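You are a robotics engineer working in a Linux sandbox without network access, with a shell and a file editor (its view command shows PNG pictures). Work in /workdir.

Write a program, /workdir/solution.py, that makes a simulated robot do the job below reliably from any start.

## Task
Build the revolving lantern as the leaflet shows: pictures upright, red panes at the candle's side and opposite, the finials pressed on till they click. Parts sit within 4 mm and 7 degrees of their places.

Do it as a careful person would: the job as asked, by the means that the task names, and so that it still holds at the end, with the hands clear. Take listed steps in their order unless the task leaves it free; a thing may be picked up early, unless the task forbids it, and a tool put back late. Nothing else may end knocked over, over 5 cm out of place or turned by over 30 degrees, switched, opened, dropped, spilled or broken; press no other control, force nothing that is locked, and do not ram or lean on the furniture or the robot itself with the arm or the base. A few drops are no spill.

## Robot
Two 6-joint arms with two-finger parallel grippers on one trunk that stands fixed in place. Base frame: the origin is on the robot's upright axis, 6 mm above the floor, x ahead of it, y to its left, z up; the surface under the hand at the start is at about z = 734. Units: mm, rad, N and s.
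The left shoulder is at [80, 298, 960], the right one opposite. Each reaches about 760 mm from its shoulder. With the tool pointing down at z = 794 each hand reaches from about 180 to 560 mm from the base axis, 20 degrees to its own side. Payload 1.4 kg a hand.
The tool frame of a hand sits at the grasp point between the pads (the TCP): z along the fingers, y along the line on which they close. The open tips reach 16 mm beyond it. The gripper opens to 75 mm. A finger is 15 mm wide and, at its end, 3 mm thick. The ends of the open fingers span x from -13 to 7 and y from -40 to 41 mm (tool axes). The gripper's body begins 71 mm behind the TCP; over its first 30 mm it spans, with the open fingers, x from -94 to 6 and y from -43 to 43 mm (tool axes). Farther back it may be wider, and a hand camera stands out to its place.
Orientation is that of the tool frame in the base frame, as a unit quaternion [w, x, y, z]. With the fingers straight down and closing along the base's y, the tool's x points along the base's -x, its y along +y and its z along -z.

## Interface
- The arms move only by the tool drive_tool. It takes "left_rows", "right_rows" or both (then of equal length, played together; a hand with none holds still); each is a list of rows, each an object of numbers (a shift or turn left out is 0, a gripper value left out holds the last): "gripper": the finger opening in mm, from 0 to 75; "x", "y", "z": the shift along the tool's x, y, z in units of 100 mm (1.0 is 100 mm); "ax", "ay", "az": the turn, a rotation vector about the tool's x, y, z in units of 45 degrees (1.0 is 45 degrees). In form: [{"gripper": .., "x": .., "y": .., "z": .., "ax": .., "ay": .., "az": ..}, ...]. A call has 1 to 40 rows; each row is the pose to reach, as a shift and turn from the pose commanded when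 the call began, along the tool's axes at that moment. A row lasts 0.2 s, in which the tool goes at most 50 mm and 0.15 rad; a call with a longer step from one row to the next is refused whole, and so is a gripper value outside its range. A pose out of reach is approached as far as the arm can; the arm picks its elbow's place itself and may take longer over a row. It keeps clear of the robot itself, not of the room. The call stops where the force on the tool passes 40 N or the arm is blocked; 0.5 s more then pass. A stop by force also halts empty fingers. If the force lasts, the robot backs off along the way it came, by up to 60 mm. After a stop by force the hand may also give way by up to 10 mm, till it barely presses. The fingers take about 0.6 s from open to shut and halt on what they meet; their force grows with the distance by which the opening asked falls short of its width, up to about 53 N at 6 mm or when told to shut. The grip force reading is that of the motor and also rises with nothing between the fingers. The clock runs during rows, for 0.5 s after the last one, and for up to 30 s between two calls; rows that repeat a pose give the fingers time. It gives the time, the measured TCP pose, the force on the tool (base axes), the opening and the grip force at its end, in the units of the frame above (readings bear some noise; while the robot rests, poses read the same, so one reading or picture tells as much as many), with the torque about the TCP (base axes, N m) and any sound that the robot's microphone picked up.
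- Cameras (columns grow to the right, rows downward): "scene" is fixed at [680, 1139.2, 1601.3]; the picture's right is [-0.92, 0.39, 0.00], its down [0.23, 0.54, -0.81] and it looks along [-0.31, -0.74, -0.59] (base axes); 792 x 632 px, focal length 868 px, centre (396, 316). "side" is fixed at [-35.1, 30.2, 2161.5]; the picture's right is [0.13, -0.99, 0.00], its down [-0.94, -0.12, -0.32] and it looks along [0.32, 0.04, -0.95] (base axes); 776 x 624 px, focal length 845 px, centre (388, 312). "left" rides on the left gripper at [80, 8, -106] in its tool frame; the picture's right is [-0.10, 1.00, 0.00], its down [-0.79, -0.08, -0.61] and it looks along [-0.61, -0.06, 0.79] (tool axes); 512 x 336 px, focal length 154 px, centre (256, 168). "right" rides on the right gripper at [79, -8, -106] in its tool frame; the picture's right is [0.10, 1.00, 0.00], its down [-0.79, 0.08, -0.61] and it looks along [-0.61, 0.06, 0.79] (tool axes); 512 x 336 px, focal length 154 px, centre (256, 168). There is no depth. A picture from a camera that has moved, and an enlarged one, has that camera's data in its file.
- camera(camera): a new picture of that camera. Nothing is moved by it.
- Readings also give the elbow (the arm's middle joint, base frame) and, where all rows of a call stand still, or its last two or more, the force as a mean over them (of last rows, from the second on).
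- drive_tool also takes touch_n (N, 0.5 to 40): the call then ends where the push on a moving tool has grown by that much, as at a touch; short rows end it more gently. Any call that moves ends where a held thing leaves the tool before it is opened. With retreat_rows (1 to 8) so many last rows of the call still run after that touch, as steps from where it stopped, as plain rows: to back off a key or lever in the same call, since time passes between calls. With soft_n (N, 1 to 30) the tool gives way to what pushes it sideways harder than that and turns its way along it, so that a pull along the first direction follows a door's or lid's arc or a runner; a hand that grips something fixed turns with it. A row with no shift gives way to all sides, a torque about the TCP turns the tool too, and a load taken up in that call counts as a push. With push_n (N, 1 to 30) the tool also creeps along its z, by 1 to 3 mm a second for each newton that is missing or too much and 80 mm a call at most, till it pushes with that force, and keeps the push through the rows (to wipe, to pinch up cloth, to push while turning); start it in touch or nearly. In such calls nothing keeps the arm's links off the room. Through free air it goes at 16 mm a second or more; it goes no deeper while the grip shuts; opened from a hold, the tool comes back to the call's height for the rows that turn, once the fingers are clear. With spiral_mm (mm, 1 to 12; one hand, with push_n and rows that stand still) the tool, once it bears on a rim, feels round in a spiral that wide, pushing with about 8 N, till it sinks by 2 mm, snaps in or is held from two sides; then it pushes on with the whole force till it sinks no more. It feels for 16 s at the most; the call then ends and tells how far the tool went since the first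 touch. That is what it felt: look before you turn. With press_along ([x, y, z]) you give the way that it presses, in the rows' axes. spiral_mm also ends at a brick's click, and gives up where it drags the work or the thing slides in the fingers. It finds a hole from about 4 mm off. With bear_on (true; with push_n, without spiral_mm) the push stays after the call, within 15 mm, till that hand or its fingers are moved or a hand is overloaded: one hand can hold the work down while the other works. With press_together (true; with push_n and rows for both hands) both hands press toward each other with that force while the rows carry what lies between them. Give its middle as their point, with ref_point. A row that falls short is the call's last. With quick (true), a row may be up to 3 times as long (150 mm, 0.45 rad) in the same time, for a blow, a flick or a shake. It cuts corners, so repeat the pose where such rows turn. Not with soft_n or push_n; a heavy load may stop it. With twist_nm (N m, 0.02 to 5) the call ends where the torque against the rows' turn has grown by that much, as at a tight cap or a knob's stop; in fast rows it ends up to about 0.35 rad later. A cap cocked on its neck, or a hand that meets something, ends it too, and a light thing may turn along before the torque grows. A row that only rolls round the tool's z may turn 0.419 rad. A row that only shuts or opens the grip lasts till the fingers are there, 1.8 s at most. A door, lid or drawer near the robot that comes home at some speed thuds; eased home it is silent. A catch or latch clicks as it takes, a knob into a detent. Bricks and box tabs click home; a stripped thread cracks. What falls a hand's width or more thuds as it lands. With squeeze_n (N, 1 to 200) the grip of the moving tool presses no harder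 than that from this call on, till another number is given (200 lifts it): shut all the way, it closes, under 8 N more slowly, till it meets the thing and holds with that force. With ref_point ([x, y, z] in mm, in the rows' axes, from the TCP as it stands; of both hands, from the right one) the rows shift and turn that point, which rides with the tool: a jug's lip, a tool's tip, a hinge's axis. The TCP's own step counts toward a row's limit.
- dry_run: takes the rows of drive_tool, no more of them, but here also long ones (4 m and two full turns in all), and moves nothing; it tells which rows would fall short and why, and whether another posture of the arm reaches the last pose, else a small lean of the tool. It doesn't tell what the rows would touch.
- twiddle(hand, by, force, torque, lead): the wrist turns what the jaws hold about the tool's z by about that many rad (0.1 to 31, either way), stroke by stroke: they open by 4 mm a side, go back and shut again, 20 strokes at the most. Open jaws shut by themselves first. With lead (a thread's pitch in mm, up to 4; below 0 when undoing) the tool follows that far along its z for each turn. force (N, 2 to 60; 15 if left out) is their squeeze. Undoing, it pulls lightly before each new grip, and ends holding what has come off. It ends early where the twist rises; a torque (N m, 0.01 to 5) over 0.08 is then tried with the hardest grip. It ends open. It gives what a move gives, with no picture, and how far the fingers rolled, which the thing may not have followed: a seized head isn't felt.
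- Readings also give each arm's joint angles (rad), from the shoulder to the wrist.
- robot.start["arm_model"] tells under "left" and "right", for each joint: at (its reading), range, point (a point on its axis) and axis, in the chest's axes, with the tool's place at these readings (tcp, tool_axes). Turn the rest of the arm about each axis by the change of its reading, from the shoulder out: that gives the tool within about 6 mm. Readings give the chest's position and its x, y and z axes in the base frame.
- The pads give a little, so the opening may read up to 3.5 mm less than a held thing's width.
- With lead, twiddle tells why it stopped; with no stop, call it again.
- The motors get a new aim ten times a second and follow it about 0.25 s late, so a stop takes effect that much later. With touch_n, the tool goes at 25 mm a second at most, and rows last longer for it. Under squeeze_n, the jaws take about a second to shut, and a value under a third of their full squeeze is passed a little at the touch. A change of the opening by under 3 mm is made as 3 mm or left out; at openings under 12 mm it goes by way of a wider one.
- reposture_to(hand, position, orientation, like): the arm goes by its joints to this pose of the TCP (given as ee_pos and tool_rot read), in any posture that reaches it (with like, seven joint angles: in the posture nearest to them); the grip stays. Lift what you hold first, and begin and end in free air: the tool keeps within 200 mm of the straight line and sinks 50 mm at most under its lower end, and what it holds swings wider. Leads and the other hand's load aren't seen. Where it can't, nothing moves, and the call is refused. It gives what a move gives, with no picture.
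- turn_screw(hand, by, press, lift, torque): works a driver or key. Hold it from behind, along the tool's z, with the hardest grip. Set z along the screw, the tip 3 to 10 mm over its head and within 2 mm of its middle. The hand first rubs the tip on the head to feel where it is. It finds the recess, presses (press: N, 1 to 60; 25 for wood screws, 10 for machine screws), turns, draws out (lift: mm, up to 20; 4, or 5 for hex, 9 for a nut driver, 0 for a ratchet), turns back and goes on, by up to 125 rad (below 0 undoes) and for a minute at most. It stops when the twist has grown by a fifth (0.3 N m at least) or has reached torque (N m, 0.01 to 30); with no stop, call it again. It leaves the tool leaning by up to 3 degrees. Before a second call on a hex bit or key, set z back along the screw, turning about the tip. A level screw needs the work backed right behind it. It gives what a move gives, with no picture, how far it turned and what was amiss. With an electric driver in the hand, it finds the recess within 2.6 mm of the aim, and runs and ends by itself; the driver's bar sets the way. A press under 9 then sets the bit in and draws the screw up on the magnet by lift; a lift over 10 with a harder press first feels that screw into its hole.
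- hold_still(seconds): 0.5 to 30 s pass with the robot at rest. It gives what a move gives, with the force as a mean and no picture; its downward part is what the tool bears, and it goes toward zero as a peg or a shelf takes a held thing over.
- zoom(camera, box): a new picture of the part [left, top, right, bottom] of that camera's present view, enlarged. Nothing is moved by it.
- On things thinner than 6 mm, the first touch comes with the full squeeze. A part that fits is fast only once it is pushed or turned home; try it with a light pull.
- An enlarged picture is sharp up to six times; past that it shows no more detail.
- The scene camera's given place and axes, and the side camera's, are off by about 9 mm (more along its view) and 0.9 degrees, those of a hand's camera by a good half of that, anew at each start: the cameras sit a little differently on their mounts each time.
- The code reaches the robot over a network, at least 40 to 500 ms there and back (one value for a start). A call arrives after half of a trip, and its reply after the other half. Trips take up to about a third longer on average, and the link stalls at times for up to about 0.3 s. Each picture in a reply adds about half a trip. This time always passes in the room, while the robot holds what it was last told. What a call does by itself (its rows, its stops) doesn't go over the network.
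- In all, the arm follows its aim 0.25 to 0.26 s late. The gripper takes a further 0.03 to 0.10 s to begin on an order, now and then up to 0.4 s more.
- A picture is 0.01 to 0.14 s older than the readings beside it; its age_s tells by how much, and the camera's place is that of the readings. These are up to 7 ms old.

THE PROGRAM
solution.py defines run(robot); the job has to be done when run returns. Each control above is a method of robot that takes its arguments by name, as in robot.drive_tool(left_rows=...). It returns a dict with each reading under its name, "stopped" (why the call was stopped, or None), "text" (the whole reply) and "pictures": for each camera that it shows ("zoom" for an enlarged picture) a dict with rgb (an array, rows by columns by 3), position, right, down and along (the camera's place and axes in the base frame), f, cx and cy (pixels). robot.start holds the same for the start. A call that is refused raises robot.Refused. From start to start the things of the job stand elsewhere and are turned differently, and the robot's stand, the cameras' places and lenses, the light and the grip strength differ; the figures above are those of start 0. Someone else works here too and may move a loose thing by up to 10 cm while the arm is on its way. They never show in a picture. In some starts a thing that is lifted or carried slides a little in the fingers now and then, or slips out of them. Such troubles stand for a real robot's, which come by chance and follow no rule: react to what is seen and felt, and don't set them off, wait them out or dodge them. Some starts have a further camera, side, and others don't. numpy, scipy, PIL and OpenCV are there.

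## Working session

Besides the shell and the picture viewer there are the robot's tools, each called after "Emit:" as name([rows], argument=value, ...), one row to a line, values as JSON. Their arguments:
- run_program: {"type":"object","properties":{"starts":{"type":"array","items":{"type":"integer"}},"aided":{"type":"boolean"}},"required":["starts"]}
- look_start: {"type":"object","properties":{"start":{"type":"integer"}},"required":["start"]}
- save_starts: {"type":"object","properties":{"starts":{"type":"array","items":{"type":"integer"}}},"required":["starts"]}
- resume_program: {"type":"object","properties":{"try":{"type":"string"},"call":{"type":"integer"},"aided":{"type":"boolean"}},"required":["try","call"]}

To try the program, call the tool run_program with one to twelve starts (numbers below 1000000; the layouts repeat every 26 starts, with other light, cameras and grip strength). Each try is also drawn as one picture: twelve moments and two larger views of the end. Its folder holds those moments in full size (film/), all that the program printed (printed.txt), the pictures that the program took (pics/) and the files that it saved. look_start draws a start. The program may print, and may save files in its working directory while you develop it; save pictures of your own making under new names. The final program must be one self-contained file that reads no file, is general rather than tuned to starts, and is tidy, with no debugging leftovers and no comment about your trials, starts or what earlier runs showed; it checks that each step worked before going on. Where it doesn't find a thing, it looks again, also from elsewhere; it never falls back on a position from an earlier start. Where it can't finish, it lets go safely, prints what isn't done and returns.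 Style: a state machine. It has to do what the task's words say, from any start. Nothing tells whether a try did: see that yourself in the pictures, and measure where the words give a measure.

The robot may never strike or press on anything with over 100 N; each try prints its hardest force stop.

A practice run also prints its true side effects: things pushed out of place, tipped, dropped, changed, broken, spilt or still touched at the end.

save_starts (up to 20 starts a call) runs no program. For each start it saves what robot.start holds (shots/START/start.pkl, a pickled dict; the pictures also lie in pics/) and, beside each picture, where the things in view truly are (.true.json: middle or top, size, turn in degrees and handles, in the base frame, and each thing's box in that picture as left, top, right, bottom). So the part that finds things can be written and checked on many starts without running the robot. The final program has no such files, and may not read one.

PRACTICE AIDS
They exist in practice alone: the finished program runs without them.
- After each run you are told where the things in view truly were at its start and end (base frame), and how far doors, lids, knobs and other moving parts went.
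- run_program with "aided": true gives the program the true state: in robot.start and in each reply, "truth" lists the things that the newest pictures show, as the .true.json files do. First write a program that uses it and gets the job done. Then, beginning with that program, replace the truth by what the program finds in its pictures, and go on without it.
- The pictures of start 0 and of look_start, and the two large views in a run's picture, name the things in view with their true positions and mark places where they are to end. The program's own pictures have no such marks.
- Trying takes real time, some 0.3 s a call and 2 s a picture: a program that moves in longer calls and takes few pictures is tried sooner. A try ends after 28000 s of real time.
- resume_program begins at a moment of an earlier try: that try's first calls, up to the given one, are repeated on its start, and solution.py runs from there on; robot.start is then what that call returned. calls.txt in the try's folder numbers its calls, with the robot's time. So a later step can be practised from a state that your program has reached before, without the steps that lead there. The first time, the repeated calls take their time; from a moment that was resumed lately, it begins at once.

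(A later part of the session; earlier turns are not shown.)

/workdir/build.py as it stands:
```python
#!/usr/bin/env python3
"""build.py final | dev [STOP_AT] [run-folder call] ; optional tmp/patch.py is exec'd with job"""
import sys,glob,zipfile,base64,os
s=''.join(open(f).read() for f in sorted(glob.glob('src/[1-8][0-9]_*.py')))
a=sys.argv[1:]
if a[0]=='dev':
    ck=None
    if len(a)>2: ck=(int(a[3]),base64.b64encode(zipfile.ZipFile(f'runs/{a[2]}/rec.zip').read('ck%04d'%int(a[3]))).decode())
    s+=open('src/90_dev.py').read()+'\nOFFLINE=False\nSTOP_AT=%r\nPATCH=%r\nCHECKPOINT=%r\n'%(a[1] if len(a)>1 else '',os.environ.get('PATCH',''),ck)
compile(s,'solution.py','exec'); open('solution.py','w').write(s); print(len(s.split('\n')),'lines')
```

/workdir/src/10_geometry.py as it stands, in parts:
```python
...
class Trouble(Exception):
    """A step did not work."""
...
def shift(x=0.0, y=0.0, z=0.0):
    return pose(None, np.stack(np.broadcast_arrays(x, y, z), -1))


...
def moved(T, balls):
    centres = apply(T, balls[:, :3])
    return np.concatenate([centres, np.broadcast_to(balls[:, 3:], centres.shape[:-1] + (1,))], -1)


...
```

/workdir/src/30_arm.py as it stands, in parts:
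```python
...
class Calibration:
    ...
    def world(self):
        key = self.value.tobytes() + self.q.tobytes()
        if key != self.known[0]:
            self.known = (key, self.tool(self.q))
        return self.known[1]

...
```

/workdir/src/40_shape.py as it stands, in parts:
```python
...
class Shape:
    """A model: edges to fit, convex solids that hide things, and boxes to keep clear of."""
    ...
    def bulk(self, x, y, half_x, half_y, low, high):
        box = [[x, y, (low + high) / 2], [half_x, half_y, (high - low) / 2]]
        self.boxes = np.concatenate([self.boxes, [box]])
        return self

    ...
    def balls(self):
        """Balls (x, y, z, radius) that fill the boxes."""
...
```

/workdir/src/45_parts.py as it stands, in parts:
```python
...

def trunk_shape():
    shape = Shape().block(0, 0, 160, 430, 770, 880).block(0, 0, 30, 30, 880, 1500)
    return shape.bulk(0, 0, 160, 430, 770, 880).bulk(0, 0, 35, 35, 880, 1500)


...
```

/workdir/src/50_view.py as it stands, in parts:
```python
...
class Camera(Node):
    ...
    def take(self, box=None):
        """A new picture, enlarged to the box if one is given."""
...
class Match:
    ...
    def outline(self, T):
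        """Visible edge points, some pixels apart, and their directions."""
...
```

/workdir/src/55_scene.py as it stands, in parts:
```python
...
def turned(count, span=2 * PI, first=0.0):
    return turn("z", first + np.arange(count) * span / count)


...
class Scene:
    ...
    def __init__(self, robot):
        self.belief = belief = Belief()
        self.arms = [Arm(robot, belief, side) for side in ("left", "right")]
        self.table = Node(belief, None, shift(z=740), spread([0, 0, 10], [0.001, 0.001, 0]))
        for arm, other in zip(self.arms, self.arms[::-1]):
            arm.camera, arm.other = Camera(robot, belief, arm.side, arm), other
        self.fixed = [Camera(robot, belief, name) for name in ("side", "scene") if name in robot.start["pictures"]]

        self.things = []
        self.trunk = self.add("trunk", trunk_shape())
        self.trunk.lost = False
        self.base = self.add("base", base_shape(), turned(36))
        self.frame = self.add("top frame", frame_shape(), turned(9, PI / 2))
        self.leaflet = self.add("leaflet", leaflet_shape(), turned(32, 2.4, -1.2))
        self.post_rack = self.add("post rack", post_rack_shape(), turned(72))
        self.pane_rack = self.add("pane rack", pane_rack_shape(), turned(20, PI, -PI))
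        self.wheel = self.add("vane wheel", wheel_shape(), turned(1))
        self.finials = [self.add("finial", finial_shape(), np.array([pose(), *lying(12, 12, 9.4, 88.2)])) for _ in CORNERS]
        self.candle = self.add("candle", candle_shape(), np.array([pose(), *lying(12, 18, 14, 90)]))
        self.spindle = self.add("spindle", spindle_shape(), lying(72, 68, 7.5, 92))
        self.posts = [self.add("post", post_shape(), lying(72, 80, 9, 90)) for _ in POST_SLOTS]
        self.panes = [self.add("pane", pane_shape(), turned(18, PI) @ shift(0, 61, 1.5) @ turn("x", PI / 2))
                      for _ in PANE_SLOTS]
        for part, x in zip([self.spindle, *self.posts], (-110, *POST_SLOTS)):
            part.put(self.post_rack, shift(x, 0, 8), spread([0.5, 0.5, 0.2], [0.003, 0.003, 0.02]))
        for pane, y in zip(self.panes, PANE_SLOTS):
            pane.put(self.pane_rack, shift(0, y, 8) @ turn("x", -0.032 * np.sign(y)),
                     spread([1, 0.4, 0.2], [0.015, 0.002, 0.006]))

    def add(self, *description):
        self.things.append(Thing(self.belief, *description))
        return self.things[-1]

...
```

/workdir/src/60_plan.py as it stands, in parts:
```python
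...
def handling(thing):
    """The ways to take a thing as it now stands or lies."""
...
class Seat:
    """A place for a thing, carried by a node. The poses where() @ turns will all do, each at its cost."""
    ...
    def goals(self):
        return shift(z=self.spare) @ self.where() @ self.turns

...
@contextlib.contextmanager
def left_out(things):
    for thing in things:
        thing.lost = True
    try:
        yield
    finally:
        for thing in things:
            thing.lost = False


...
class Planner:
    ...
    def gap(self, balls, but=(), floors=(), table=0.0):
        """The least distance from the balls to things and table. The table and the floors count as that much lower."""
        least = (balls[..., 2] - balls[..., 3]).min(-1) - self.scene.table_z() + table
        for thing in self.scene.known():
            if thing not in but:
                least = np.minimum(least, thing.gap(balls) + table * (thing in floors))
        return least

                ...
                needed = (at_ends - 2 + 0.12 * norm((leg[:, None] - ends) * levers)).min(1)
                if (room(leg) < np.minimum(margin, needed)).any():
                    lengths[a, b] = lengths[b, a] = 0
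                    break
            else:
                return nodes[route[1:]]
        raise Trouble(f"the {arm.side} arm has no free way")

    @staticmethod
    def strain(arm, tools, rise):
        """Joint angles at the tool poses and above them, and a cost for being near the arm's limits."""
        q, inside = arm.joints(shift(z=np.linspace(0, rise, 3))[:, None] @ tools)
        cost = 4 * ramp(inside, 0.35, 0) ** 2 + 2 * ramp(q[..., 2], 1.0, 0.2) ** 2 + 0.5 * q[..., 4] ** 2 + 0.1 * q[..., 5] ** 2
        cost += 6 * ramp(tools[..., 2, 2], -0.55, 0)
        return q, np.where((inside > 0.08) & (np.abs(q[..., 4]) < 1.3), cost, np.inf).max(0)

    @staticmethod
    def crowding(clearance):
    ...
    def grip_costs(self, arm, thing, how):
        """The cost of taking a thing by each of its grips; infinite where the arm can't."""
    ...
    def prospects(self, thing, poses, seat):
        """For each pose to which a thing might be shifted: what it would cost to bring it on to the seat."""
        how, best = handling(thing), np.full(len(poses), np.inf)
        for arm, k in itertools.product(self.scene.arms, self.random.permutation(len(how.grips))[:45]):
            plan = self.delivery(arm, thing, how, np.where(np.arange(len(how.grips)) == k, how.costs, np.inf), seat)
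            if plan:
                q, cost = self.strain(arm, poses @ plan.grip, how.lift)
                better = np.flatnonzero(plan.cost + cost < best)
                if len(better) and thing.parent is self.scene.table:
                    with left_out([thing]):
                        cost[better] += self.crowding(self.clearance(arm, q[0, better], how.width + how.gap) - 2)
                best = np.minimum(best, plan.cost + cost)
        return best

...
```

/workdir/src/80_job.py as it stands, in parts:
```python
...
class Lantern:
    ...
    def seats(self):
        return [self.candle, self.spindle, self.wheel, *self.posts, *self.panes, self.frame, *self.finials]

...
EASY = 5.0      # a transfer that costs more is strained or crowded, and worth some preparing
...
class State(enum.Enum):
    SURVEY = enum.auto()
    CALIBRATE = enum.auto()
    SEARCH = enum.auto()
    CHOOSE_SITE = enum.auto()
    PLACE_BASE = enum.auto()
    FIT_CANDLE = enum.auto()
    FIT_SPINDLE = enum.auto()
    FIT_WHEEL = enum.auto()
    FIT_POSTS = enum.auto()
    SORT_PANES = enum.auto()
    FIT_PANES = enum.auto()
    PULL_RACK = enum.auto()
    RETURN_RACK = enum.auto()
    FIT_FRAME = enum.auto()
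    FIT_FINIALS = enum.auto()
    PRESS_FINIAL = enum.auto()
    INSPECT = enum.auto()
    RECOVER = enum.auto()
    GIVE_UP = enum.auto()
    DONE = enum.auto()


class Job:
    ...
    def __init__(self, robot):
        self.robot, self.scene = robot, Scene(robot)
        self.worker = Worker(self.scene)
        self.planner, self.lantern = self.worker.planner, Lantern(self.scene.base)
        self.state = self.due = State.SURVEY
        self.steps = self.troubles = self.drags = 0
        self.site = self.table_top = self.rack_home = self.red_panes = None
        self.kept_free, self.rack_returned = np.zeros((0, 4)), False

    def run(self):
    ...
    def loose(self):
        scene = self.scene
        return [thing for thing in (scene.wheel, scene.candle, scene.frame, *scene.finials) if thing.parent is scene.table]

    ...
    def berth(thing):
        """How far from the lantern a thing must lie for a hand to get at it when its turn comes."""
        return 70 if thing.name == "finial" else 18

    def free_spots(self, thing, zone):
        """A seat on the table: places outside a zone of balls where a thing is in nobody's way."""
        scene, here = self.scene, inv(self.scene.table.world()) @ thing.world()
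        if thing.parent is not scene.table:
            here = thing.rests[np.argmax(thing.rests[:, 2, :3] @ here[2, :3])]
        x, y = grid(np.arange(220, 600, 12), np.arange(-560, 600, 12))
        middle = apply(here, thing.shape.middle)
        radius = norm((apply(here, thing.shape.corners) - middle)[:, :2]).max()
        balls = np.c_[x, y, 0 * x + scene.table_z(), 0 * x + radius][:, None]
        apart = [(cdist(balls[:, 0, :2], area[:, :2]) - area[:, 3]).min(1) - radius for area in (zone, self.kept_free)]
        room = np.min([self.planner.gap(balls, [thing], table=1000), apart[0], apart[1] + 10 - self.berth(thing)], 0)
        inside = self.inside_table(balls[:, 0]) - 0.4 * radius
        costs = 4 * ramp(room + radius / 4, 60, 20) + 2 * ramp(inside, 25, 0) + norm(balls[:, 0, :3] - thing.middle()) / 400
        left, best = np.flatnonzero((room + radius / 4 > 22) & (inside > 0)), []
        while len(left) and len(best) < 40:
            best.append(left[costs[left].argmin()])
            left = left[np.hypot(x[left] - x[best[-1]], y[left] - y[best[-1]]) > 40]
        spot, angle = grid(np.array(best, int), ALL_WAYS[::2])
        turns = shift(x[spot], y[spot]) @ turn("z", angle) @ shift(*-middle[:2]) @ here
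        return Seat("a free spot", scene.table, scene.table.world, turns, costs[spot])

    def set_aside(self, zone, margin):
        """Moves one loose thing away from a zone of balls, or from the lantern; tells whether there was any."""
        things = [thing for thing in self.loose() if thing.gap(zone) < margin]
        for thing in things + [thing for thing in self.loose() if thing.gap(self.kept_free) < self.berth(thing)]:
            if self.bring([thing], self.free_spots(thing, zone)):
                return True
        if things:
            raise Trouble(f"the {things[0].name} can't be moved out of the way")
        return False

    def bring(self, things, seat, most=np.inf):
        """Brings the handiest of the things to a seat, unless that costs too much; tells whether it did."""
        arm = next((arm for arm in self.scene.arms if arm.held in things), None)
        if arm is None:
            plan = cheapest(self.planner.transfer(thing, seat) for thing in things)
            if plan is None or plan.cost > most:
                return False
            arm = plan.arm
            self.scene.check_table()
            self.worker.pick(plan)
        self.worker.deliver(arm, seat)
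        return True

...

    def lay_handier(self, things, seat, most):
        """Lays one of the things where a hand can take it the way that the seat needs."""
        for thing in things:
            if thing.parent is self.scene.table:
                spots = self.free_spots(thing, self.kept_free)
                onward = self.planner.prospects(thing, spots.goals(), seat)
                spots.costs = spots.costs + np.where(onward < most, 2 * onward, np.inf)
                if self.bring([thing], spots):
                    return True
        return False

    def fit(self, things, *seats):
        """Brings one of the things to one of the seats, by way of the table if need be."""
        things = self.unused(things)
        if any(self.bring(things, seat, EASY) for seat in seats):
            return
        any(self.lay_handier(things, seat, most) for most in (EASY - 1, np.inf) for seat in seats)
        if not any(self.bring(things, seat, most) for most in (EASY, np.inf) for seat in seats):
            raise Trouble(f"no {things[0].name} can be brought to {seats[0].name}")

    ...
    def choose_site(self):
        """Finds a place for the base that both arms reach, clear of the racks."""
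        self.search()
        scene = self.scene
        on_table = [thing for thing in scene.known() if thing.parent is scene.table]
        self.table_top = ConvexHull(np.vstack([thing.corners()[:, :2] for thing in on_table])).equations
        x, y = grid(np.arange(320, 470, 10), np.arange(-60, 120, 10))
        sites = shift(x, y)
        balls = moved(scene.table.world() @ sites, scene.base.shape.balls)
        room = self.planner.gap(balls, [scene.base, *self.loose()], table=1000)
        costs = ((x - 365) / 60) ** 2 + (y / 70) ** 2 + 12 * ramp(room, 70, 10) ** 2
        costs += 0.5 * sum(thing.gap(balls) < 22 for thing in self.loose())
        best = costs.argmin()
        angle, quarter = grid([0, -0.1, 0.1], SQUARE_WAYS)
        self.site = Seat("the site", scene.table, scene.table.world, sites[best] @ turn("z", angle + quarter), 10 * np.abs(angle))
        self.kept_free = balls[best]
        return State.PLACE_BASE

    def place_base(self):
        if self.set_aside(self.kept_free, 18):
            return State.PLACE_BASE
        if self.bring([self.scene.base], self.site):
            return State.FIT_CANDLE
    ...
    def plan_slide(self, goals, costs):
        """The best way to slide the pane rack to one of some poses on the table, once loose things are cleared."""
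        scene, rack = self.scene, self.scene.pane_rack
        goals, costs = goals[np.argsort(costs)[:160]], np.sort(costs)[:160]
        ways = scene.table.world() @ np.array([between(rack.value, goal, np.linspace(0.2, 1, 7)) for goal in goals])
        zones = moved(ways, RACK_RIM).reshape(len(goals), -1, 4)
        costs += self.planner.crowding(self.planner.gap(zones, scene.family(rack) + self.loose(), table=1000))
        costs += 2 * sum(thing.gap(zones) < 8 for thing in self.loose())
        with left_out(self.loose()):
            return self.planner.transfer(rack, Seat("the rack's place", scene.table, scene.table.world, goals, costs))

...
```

```bash
cd /workdir && python3 - <<'EOF'
p='src/55_scene.py'; s=open(p).read()
s=s.replace('''        self.base = self.add(''','''        self.outline = self.add("outline", outline_shape())
        self.base = self.add(''')
open(p,'w').write(s)
p='src/45_parts.py'; s=open(p).read()
s=s.replace('''def trunk_shape''','''def outline_shape():
    """The room that the finished lantern will take."""
    return Shape().bulk(0, 0, 80, 80, 0, 146)


def trunk_shape''')
open(p,'w').write(s)
p='src/60_plan.py'; s=open(p).read()
s=s.replace('''def left_out(things):
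    for thing in things:
        thing.lost = True
    try:
        yield
    finally:
        for thing in things:
            thing.lost = False
''','''def supposed(things, there):
    """Plans as if the things were there, or as if they were not."""
    real = [thing.lost for thing in things]
    for thing in things:
        thing.lost = not there
    try:
        yield
    finally:
        for thing, lost in zip(things, real):
            thing.lost = lost
''').replace("left_out([thing])","supposed([thing], there=False)")
open(p,'w').write(s)
p='src/80_job.py'; s=open(p).read()
s=s.replace("left_out(self.loose())","supposed(self.loose(), there=False)")
a=s.index('    @staticmethod\n    def berth'); b=s.index('    def free_spots')
s=s[:a]+s[b:]
s=s.replace('''        apart = [(cdist(balls[:, 0, :2], area[:, :2]) - area[:, 3]).min(1) - radius for area in (zone, self.kept_free)]
        room = np.min([self.planner.gap(balls, [thing], table=1000), apart[0], apart[1] + 10 - self.berth(thing)], 0)
''','''        room = np.minimum(self.planner.gap(balls, [thing], table=1000), scene.outline.gap(balls))
        if zone is not None:
            room = np.minimum(room, (cdist(balls[:, 0, :2], zone[:, :2]) - zone[:, 3]).min(1) - radius)
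''').replace("def free_spots(self, thing, zone):","def free_spots(self, thing, zone=None):")
a=s.index('    def set_aside'); b=s.index('    def bring')
s=s[:a]+'''    def lay_down(self, thing, zone=None, seat=None, most=np.inf):
        """Moves a thing to a free spot, from which it can be brought to a seat at less than some cost."""
        spots = self.free_spots(thing, zone)
        if thing.name == "finial":
            seat = seat or Seat("a peg", self.scene.outline, self.scene.outline.world, shift(56, 56, 155) @ turned(24))
        if seat:
            with supposed([self.scene.outline], there=thing.name == "finial"):
                onward = self.planner.prospects(thing, spots.goals(), seat)
            spots.costs = spots.costs + np.where(onward < most, 2 * onward, np.inf)
        return self.bring([thing], spots)

    def set_aside(self, zone, margin):
        """Moves one loose thing away from a zone of balls; tells whether there was any."""
        things = [thing for thing in self.loose() if thing.gap(zone) < margin]
        if things and not any(self.lay_down(thing, zone) for thing in things):
            raise Trouble(f"the {things[0].name} can't be moved out of the way")
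        return bool(things)

'''+s[b:]
a=s.index('    def lay_handier'); b=s.index('    def fit(')
s=s[:a]+s[b:]
s=s.replace("any(self.lay_handier(things, seat, most) for most in (EASY - 1, np.inf) for seat in seats)","""any(self.lay_down(thing, seat=seats[0], most=most)
            for most in (EASY - 1, np.inf) for thing in things if not isinstance(thing.parent, Thing))""")
s=s.replace("        self.kept_free, self.rack_returned = np.zeros((0, 4)), False\n","        self.rack_returned = False\n")
s=s.replace('''        self.kept_free = balls[best]
        return State.PLACE_BASE

    def place_base(self):
        if self.set_aside(self.kept_free, 18):
            return State.PLACE_BASE
''','''        scene.outline.parent, scene.outline.value = scene.table, sites[best]
        return State.CLEAR_SITE

    def clear_site(self):
        """Moves what lies on the site, and finials that the lantern would keep the hands from."""
        scene = self.scene
        if self.set_aside(moved(scene.outline.world(), scene.base.shape.balls), 18):
            return State.CLEAR_SITE
        for finial in scene.finials:
            with supposed([scene.outline], there=True), supposed([scene.base, scene.spindle, *scene.posts], there=False):
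                cost = min(self.planner.grip_costs(arm, finial, handling(finial)).min() for arm in scene.arms)
            if cost > EASY - 1 and self.lay_down(finial, most=EASY - 1):
                return State.CLEAR_SITE
        return State.PLACE_BASE

    def place_base(self):
''').replace("    PLACE_BASE = enum.auto()\n","    CLEAR_SITE = enum.auto()\n    PLACE_BASE = enum.auto()\n")
open(p,'w').write(s)
EOF
./build.py dev; (bash tmp/par.sh tmp/sim.py 0 25 > tmp/simall.txt 2>&1 &) ; sleep 100; cat tmp/o1.txt tmp/o2.txt | cut -c1-200; python3 tmp/mont.py tmp/a.png 2 0.7 shots/18/pics/000_scene.png shots/18/pics/000_side.png
```

```text
2385 lines
0 t=955 cpu=35 fiL4 toL0 fiL2 fiR0 fiL2 fiR0 fiR8 fiL1 fiL0 fiR5 fiL1 fiR0  
1 t=958 cpu=34 fiL2 fiL3 fiL8 fiL4 poL3 RACKL2 RACKL0 toL0 fiR2 fiR0 fiL1 fiL0 fiL1 fiR0 fiL1 fiL0  
2 t=1006 cpu=30 fiL4 fiL4 fiL4 poL3 paL3 toL0 RACKL1 RACKL0 toL0 fiL2 fiR0 fiL1 fiL0 fiL1 fiL0 fiR4 fiR1 fiL0  
13 t=917 cpu=30 fiL4 fiL3 RACKL3 RACKL0 toL0 fiR1 fiR0 fiL1 fiL0 fiL1 fiR0 fiR3 fiL0  
14 t=912 cpu=28 fiL4 RACKL2 RACKL0 toL0 fiR1 fiR0 fiL1 fiL0 fiR2 fiR0 fiR4 fiR1 fiR0  
15 t=897 cpu=30 fiR3 paL3 RACKL2 RACKL0 toL0 fiR1 fiR0 fiL4 fiL0 fiR3 fiL0 fiR3 fiL1 fiR0  {'the right arm has no free way'}
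```

View /workdir/tmp/a.png

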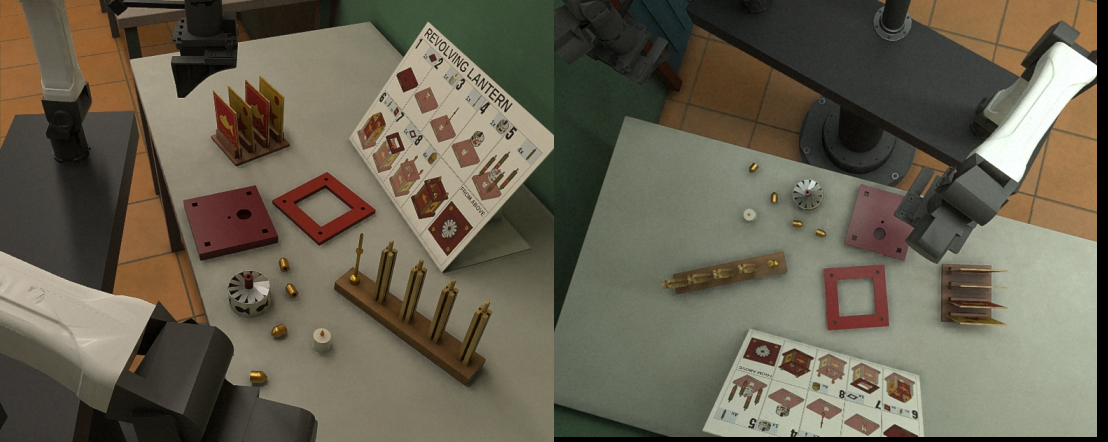

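```bash
cd /workdir && ls && wc -l src/*.py && cat tmp/simall.txt | tail -40
```

```text
build.py
pics
runs
shots
solution.py
src
start0
tmp
   124 src/10_geometry.py
    68 src/20_belief.py
   311 src/30_arm.py
   120 src/40_shape.py
   134 src/45_parts.py
   231 src/50_view.py
   263 src/55_scene.py
   310 src/60_plan.py
   251 src/70_work.py
   445 src/80_job.py
   122 src/90_dev.py
    59 src/kin.py
   108 src/vis0.py
  2546 total
```

```bash
cd /workdir && cat src/10_geometry.py src/20_belief.py src/30_arm.py
```

```text
"""Builds the revolving lantern.

Units are mm, rad, N and s. Poses are 4x4 matrices; most helpers also take stacks of them.

One Kalman filter holds the arms' calibration, the cameras' mounts and the pose of every thing.
It is fed by fitting the edges of the parts' models to enlarged pictures. While one hand fits a
part, the other hand's camera watches from the side. The job itself is the state machine in Job.
"""
import contextlib
import dataclasses
import enum
import functools
import itertools
import typing

import cv2
import numpy as np
from scipy.sparse.csgraph import dijkstra
from scipy.spatial import ConvexHull
from scipy.spatial.distance import cdist
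from scipy.spatial.transform import Rotation

PI = np.pi
UP = np.array([0.0, 0.0, 1.0])


class Trouble(Exception):
    """A step did not work."""


# ---------------------------------------------------------------- geometry

def pose(rotation=None, place=(0, 0, 0)):
    rotation = np.eye(3) if rotation is None else rotation
    place = np.asarray(place, float)
    T = np.zeros(np.broadcast_shapes(rotation.shape[:-2], place.shape[:-1]) + (4, 4))
    T[..., :3, :3], T[..., :3, 3], T[..., 3, 3] = rotation, place, 1
    return T


def shift(x=0.0, y=0.0, z=0.0):
    return pose(None, np.stack(np.broadcast_arrays(x, y, z), -1))


def turn(axis, angle):
    """A turn about the axis 'x', 'y' or 'z'."""
    k = "xyz".index(axis)
    i, j = (k + 1) % 3, (k + 2) % 3
    T = np.zeros(np.shape(angle) + (4, 4))
    T[..., k, k] = T[..., 3, 3] = 1
    T[..., i, i] = T[..., j, j] = np.cos(angle)
    T[..., j, i] = np.sin(angle)
    T[..., i, j] = -T[..., j, i]
    return T


def inv(T):
    R = np.swapaxes(T[..., :3, :3], -1, -2)
    return pose(R, -(R @ T[..., :3, 3:])[..., 0])


def apply(T, points):
    points = np.asarray(points, float)
    if points.ndim == 1:
        return T[..., :3, :3] @ points + T[..., :3, 3]
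    return points @ np.swapaxes(T[..., :3, :3], -1, -2) + T[..., None, :3, 3]


def moved(T, balls):
    centres = apply(T, balls[:, :3])
    return np.concatenate([centres, np.broadcast_to(balls[:, 3:], centres.shape[:-1] + (1,))], -1)


def from_step(step):
    """The pose for a shift and a rotation vector."""
    step = np.array(step, float)
    return pose(Rotation.from_rotvec(step[..., 3:]).as_matrix(), step[..., :3])


def to_step(T):
    return np.concatenate([T[..., :3, 3], Rotation.from_matrix(T[..., :3, :3]).as_rotvec()], -1)


def adjoint(T):
    """Takes a small step in T's own axes to the same step in the axes that T is given in."""
    R, A = T[:3, :3], np.zeros((6, 6))
    A[:3, :3] = A[3:, 3:] = R
    A[:3, 3:] = np.cross(T[:3, 3], R.T).T
    return A


def between(A, B, fractions):
    """Poses on the straight way from A to B."""
    return A @ from_step(np.multiply.outer(fractions, to_step(inv(A) @ B)))


def norm(v):
    return np.linalg.norm(v, axis=-1)


def unit(v):
    return v / (norm(v)[..., None] + 1e-12)


def wrap(angle, period=2 * PI):
    return (angle + period / 2) % period - period / 2


def yaw_of(T):
    return np.arctan2(-T[..., 0, 1], T[..., 1, 1])


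def tilt_of(T):
    return np.arccos(np.clip(T[..., 2, 2], -1, 1))


def grid(*axes):
    """All combinations of the values, as one flat array for each axis."""
    return [a.ravel() for a in np.meshgrid(*axes, indexing="ij")]


def pointing(heading, lean):
    """The tool with level jaws, its fingers leaning from straight down toward the heading."""
    return turn("z", heading) @ turn("y", PI - np.asarray(lean))


# ---------------------------------------------------------------- what is believed

class Belief:
    """The joint covariance of the errors of all nodes."""

    def __init__(self):
        self.nodes = []
        self.cov = np.zeros((0, 0))

    def add(self, node, sigma):
        n = len(self.cov)
        self.nodes.append(node)
        self.cov = np.pad(self.cov, (0, len(sigma)))
        self.cov[n:, n:] = np.diag(np.square(sigma))
        return slice(n, n + len(sigma))

    def values(self):
        return [node.value for node in self.nodes]

    def set(self, values, step=None):
        for node, value in zip(self.nodes, values):
            node.value = value if step is None else node.stepped(value, step[node.index])


def spread(mm, rad):
    return np.r_[np.broadcast_to(mm, 3), np.broadcast_to(rad, 3)].astype(float)


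class Node:
    """A frame whose pose on its parent is uncertain."""

    def __init__(self, belief, parent, value, sigma):
        self.belief, self.parent, self.value = belief, parent, value
        self.index = belief.add(self, sigma)

    @staticmethod
    def stepped(value, step):
        return value @ from_step(step)

    def world(self):
        return self.value if self.parent is None else self.parent.world() @ self.value

    def motion(self):
        """How each error in the belief moves this frame, as small steps in the base frame."""
        M = np.zeros((6, len(self.belief.cov))) if self.parent is None else self.parent.motion()
        M[:, self.index] = adjoint(self.world())
        return M

    def put(self, parent, world, sigma, axes=None):
        """Forgets what was known and sets the frame on a parent."""
        self.parent, self.value = parent, inv(parent.world()) @ world
        self.belief.cov[self.index] = self.belief.cov[:, self.index] = 0
        self.doubt(sigma, axes)

    def doubt(self, sigma, axes=None):
        """Adds uncertainty, given in some frame; by default upright axes at the node."""
        world = self.world()
        A = adjoint(inv(world) @ (shift(*world[:3, 3]) if axes is None else axes)) * sigma
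        self.belief.cov[self.index, self.index] += A @ A.T

    def fade(self, keep, sigma):
        """Lets a passing error about zero partly give way to a new one."""
        self.value = from_step(to_step(self.value) * keep)
        self.belief.cov[self.index] *= keep
        self.belief.cov[:, self.index] *= keep
        self.belief.cov[self.index, self.index] += np.diag(sigma ** 2) * (1 - keep ** 2)


# ---------------------------------------------------------------- the arms

STIFFNESS = np.array([80.0, 80, 80, 10, 10, 10])      # N m / rad
SAG = np.array([0, 0.8, 0.6, 2.5, 4, 2]) * 1e-3       # rad / N m, beyond the motors
PLAY = np.array([2.2, 0.3, 0, 0, 0.8, 0.7]) * 1e-3    # rad that a link trails its motor
FRICTION = np.array([3.5, 6, 4.3, 2.5, 4.5, 4.7]) * 1e-3      # rad that a motor trails its aim ...
FRICTION_BY_LOAD = np.array([0, 0.7, 0.5, 1, 1, 1]) * 1e-3    # ... and more for each N m
RUN_UP = np.array([8, 8, 8, 12, 12, 12]) * 1e-3       # rad that a joint must slide to trail by just that
WOBBLE = spread(0.5, 0.002)                           # what the calibration leaves unexplained

# Balls (x, y, z, radius) that fill a finger and the camera, in the tool's axes, and the links, in their own.
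FINGER_BALLS = np.array([[x, r, z, r] for z, r, back, count in (
    (13, 2, -6, 3), (4, 2.5, -13, 3), (-6, 3.5, -21, 4), (-18, 5, -28, 4), (-33, 8, -38, 4), (-54, 12.5, -82, 5))
    for x in np.linspace(6.5 - r, back, count)])
CAMERA_BALLS = np.array([[90, 0, -120, 23], [60, 0, -122, 12], [35, 0, -120, 11], [10, 0, -118, 11]])
LINK_BALLS = {
    1: np.array([[0, 0, z, 48] for z in (0, 65, 130, 195)]),
    2: np.array([[0, 0, 0, 55], [-50, 0, 40, 48], [-40, 0, 95, 42], [-28, 0, 145, 42], [-15, 0, 200, 42]]),
    3: np.array([[0, 0, 0, 45], [-35, 0, 30, 40], [-55, 0, 74, 40], [0, 0, 74, 42]]),
    6: np.array([[-44, 0, -115, 35], [-44, 0, -140, 36]] + [[x, y, -83, 15] for x in (-8, -32, -56, -80)
                                                           for y in (-30, 0, 30)])}


class Linkage:
    """Joints: azimuth, shoulder, elbow (0 when straight), wrist pitch, wrist yaw, roll."""

    def __init__(self, start, side):
        model, used = start["arm_model"][side], [0, 1, 3, 4, 5, 6]
        chest = pose(Rotation.from_matrix(np.transpose(start["chest axes"])).as_matrix(), start["chest position"])
        points = apply(chest, np.array(model["point"])[used])
        axes = unit(np.array(model["axis"])[used] @ chest[:3, :3].T)
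        self.first_pose = chest @ pose(Rotation.from_matrix(np.transpose(model["tool_axes"])).as_matrix(), model["tcp"])
        wrist = points[4] + axes[4] * ((points[5] - points[4]) @ axes[4])
        self.root = np.r_[points[0, :2], points[1, 2]]
        self.lengths = norm(np.diff([self.root, *points[1:4], wrist], axis=0))
        self.tcp = -apply(inv(self.first_pose), wrist)
        self.first_q = self.joints(self.first_pose)[0]
        own_axes = [F[:3, k] for F, k in zip(self.frames(self.first_q), (2, 1, 1, 1, 0, 2))]
        self.sign = np.sign((own_axes * axes).sum(1))
        self.zero = self.first_q - self.sign * np.array(model["at"])[used]
        self.low, self.high = np.sort(self.zero + self.sign * np.array(model["range"])[used].T, axis=0)
        self.low[2] = 0.15

    def from_reading(self, angles):
        return self.zero + self.sign * np.delete(angles, 2)

    def frames(self, q, stretch=0.0):
        """The frames after each of the six joints, and the tool's."""
        out, upper, fore, hand = self.lengths + stretch
        q = np.moveaxis(q, -1, 0)
        steps = [shift(*self.root) @ turn("z", q[0]), shift(out) @ turn("y", q[1]),
                 shift(z=upper) @ turn("y", q[2]), shift(z=fore) @ turn("y", q[3]),
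                 shift(z=hand) @ turn("x", q[4]), turn("z", q[5]), shift(*self.tcp)]
        return list(itertools.accumulate(steps, np.matmul))

    def tool(self, q):
        return self.frames(q)[-1]

    def joints(self, T, stretch=0.0):
        """The joint angles for tool poses, and whether the links are long enough."""
        out, upper, fore, hand = self.lengths + stretch
        wrist = apply(T, -self.tcp) - self.root
        azimuth = np.arctan2(wrist[..., 1], wrist[..., 0])
        R = turn("z", -azimuth) @ T
        pitch = np.arctan2(R[..., 0, 2], R[..., 2, 2]) % (2 * PI)
        ahead = norm(wrist[..., :2]) - out - hand * np.sin(pitch)
        above = wrist[..., 2] - hand * np.cos(pitch)
        cosine = (ahead ** 2 + above ** 2 - upper ** 2 - fore ** 2) / (2 * upper * fore)
        elbow = np.arccos(np.clip(cosine, -1, 1))
        shoulder = np.arctan2(ahead, above) - np.arctan2(fore * np.sin(elbow), upper + fore * np.cos(elbow))
        q = [azimuth, shoulder, elbow, pitch - shoulder - elbow,
             -np.arcsin(np.clip(R[..., 1, 2], -1, 1)), np.arctan2(R[..., 1, 0], R[..., 1, 1])]
        return np.stack(q, -1), np.abs(cosine) < 1

    def jacobian(self, q, point=None):
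        """The shift of a point on the tool, and the tool's turn, for each joint."""
        frames = self.frames(q)
        point = frames[-1][:3, 3] if point is None else point
        axes = np.array([F[:3, k] for F, k in zip(frames, (2, 1, 1, 1, 0, 2))])
        return np.vstack([np.cross(axes, point - np.array(frames)[:6, :3, 3]).T, axes.T])

    def weight(self, q):
        """Roughly the torques (N m) that the arm's own weight puts on its joints."""
        frames = self.frames(q)
        p = [F[..., :3, 3] for F in frames]
        masses = [(1, 1.2, (p[1] + p[2]) / 2), (2, 1.0, (p[2] + p[3]) / 2),
                  (3, 0.5, apply(frames[4], [-40, 0, 0])), (5, 0.9, apply(frames[5], [15, 0, 79]))]
        torques = [sum(-9.81e-3 * kg * (np.cross(centre - p[j], UP) * frames[j][..., :3, k]).sum(-1)
                       for link, kg, centre in masses if link >= j)
                   for j, k in enumerate((2, 1, 1, 1, 0, 2))]
        return np.stack(torques, -1)


class Calibration:
    """The node that tells where the tool truly is for the motors' angles q."""

    SIGMA = np.r_[spread(2.5, 0.007),                       # the arm's footing
                  0.002, 0.005, 0.005, 0.04, 0.04, 0.04,    # the joints' zeros
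                  1.0, 2.0, 2.0, 1.5,                       # the links' lengths
                  0.4, 0.5]                                 # the sag of arm and wrist

    def __init__(self, belief, linkage):
        self.belief, self.linkage = belief, linkage
        self.value = np.zeros(len(self.SIGMA))
        self.index = belief.add(self, self.SIGMA)
        self.q = linkage.first_q
        self.side_of_play = np.zeros(6)
        self.known = (None, None)

    @staticmethod
    def stepped(value, step):
        return value + step

    def footing(self, value):
        """The zeros' errors turn the tool, but leave its place at the start about as it is read."""
        link = self.linkage
        undo = link.first_pose[:3, 3] - link.tool(link.first_q + value[6:12])[:3, 3]
        return shift(*(link.root + undo)) @ from_step(value[:6]) @ shift(*-link.root)

    def bend(self, q, value):
        sag = SAG * (1 + np.repeat(value[16:18], 3)) * self.linkage.weight(q)
        return value[6:12] + sag - PLAY * self.side_of_play

    def frames(self, q, value=None):
        value = self.value if value is None else value
        return self.footing(value) @ np.array(self.linkage.frames(q + self.bend(q, value), value[12:16]))

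    def tool(self, q, value=None):
        return self.frames(q, value)[-1]

    def joints(self, T):
        q, reached = self.linkage.joints(inv(self.footing(self.value)) @ T, self.value[12:16])
        return q - self.bend(q - self.value[6:12], self.value), reached

    def world(self):
        key = self.value.tobytes() + self.q.tobytes()
        if key != self.known[0]:
            self.known = (key, self.tool(self.q))
        return self.known[1]

    def motion(self):
        M, back = np.zeros((6, len(self.belief.cov))), inv(self.world())
        nudged = np.array([self.tool(self.q, self.value + d) for d in 1e-5 * np.eye(len(self.value))])
        M[:, self.index] = to_step(nudged @ back).T / 1e-5
        return M


class Arm:
    """Drives one arm so that its joints come to rest where they are wanted, in spite of friction."""

    def __init__(self, robot, belief, side):
        self.robot, self.side = robot, side
        self.linkage = Linkage(robot.start, side)
        self.calibration = Calibration(belief, self.linkage)
        self.hand = Node(belief, self.calibration, pose(), WOBBLE)
        self.told_mount = inv(self.linkage.first_pose) @ camera_pose(robot.start["pictures"][side])
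        self.commanded = self.linkage.first_pose
        self.opening = robot.start[side + "_opening"]
        self.force = np.zeros(3)
        self.heard = ""
        self.held, self.held_width, self.load = None, 0.0, 0.0

    @property
    def q(self):
        return self.calibration.q

    def tool(self, q=None):
        return self.hand.world() if q is None else self.calibration.tool(q) @ self.hand.value

    def joints(self, T):
        """The joint angles for true tool poses, and how far (rad) they are inside their limits."""
        q, reached = self.calibration.joints(T @ inv(self.hand.value))
        room = np.minimum(q - self.linkage.low, self.linkage.high - q).min(-1)
        return q, np.where(reached, room, -1.0)

    def body_balls(self, q):
        frames = self.calibration.frames(q)
        parts = [moved(frames[link], balls) for link, balls in LINK_BALLS.items()]
        return np.concatenate(parts + [moved(frames[-1], CAMERA_BALLS)], -2)

    def finger_balls(self, q, opening):
        finger = FINGER_BALLS + [0, opening / 2, 0, 0]
        return moved(self.tool(q), np.vstack([finger, finger * [1, -1, 1, 1]]))

    def fingers(self):
        """The fingers' shapes and their poses in the tool's axes."""
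        return [(shape, shift(y=side * self.opening / 2)) for side, shape in FINGERS.items()]

    def note_pose(self, T, q, sigma):
        """Takes in a read tool pose together with coarser joint angles."""
        near = self.linkage.tool(q)
        error = np.r_[T[:3, 3] - near[:3, 3], to_step(T @ inv(near))[3:]]
        scale = 1 / spread(0.15, 0.0015)
        J = self.linkage.jacobian(q) * scale[:, None]
        q = q + np.linalg.solve(J.T @ J + np.eye(6) / sigma ** 2, J.T @ (error * scale))
        moved, calibration = q - self.q, self.calibration
        calibration.side_of_play = np.clip(calibration.side_of_play + moved / PLAY[0], -1, 1)
        calibration.q = q
        self.hand.fade(0.95 * np.exp(-norm(moved) / 0.5), WOBBLE)

    def note(self, reply):
        w, x, y, z = reply[self.side + "_tool_rot"]
        read = pose(Rotation.from_quat([x, y, z, w]).as_matrix(), reply[self.side + "_ee_pos"])
        self.note_pose(read, self.linkage.from_reading(reply[self.side + "_joint angles"]), 0.0006)
        self.opening = reply[self.side + "_opening"]
        self.force = np.array(reply.get(self.side + "_mean force", reply[self.side + "_ft_force"]))

    def send(self, aims, opening=None):
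        """Plays the motors' aims as rows."""
        targets = self.linkage.tool(np.array(aims))
        for first in range(0, len(targets), 40):
            part = targets[first:first + 40]
            steps = to_step(inv(self.commanded) @ part) / spread(100, PI / 4)
            rows = [dict(zip(("x", "y", "z", "ax", "ay", "az"), map(float, step))) for step in steps]
            if opening is not None:
                rows[0]["gripper"] = float(np.clip(opening, 0, 75))
            reply = self.robot.drive_tool(**{self.side + "_rows": rows})
            self.note(reply)
            self.heard += reply["text"]
            self.commanded = self.linkage.tool(self.q) if reply["stopped"] else part[-1]
            if reply["stopped"]:
                raise Trouble(reply["stopped"])

    def follow(self, path, opening=None, push=0.0):
        """Goes through joint angles, one a row, each aim leading by what friction and load take.

        push is the force (or one for each row) with which the tool is to press down.
        """
        path = np.array(path)
        at, way, aims = self.q, np.zeros(6), []
        friction = FRICTION + FRICTION_BY_LOAD * np.abs(self.linkage.weight(path))
        for q, drag, force in zip(path, friction, np.broadcast_to(push, len(path))):
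            moves = np.abs(q - at) > 0.0005
            way, at = np.where(moves, np.sign(q - at), way), np.where(moves, q, at)
            aims.append(q + way * drag + (self.load - force) * self.levers(q) / STIFFNESS)
        aims = np.clip(aims, self.linkage.low, self.linkage.high)
        self.send(self.spaced(self.linkage.joints(self.commanded)[0], aims, 48, 0.145), opening)

    def levers(self, q):
        """The joints' torques (N m) for each N with which the hand lifts what it holds."""
        if self.held is None:
            return np.zeros(6)
        q = q + self.calibration.bend(q, self.calibration.value)
        return self.linkage.jacobian(q, apply(self.linkage.tool(q) @ self.held.value, self.held.shape.middle))[2] / 1000

    def spaced(self, begin, corners, mm, rad):
        """Joint angles through the corners, such that no step of the tool exceeds mm or rad."""
        out = []
        for end in corners:
            for count in itertools.count(1):
                leg = np.linspace(begin, end, count + 1)
                T = self.linkage.tool(leg)
                steps = to_step(inv(T[:-1]) @ T[1:])
                if norm(steps[:, :3]).max() <= mm and norm(steps[:, 3:]).max() <= rad:
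                    break
            out += list(leg[1:])
            begin = end
        return out

    def solve(self, poses):
        path, room = self.joints(poses)
        if room.min() < -0.05:
            raise Trouble(f"a pose is out of the {self.side} arm's reach")
        return path

    def glide(self, corners, opening=None):
        """Goes by the joints through the corners, slowing down at each."""
        path = [self.q]
        for end in corners:
            count = len(self.spaced(path[-1], [end], 42, 0.13))
            gone = np.cumsum([0.4, *np.ones(count - 1), 0.45, 0.15]) / count
            path += list(path[-1] + np.outer(gone, end - path[-1]))
        self.follow(path[1:], opening)

    def line(self, goal, mm):
        """Moves the tool straight to a true pose, by mm a row."""
        step = to_step(inv(self.tool()) @ goal)
        count = int(max(norm(step[:3]) / mm, norm(step[3:]) / 0.1)) + 1
        self.follow(self.solve(between(self.tool(), goal, np.arange(1, count + 1) / count)))

    def stroke(self, top, bottom, settled):
        """Goes up to one true pose and straight down to another, in a way that repeats well.

        Joints that the stroke hardly turns get a run-up, which ends at the fraction settled of the way.
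        """
        gone = np.linspace(0, 1, 9)
        path = self.solve(between(top, bottom, gone))
        travel = path[-1] - path[0]
        run_up = np.where(travel < -0.003, -1, 1) * np.maximum(RUN_UP - np.abs(travel) * settled, 0)
        path -= np.outer(ramp(gone, settled, 0), run_up)
        self.follow([*self.spaced(self.q, path[:1], 12, 0.1), *path])

    def press(self, force):
        """Presses down where the tool is, with a force that grows to so many N."""
        forces = np.r_[np.linspace(0, force, int(force / 3) + 2)[1:], force]
        self.follow([self.q] * len(forces), push=forces)

    def relax(self):
        """Aims the motors at where they are, so that the arm neither pushes nor lifts."""
        self.load = 0.0
        self.follow([self.q])

    def grip(self, opening):
        self.send([self.linkage.joints(self.commanded)[0]], opening)


def camera_pose(picture):
    axes = np.transpose([picture["right"], picture["down"], picture["along"]])
    return pose(Rotation.from_matrix(axes).as_matrix(), picture["position"])
```

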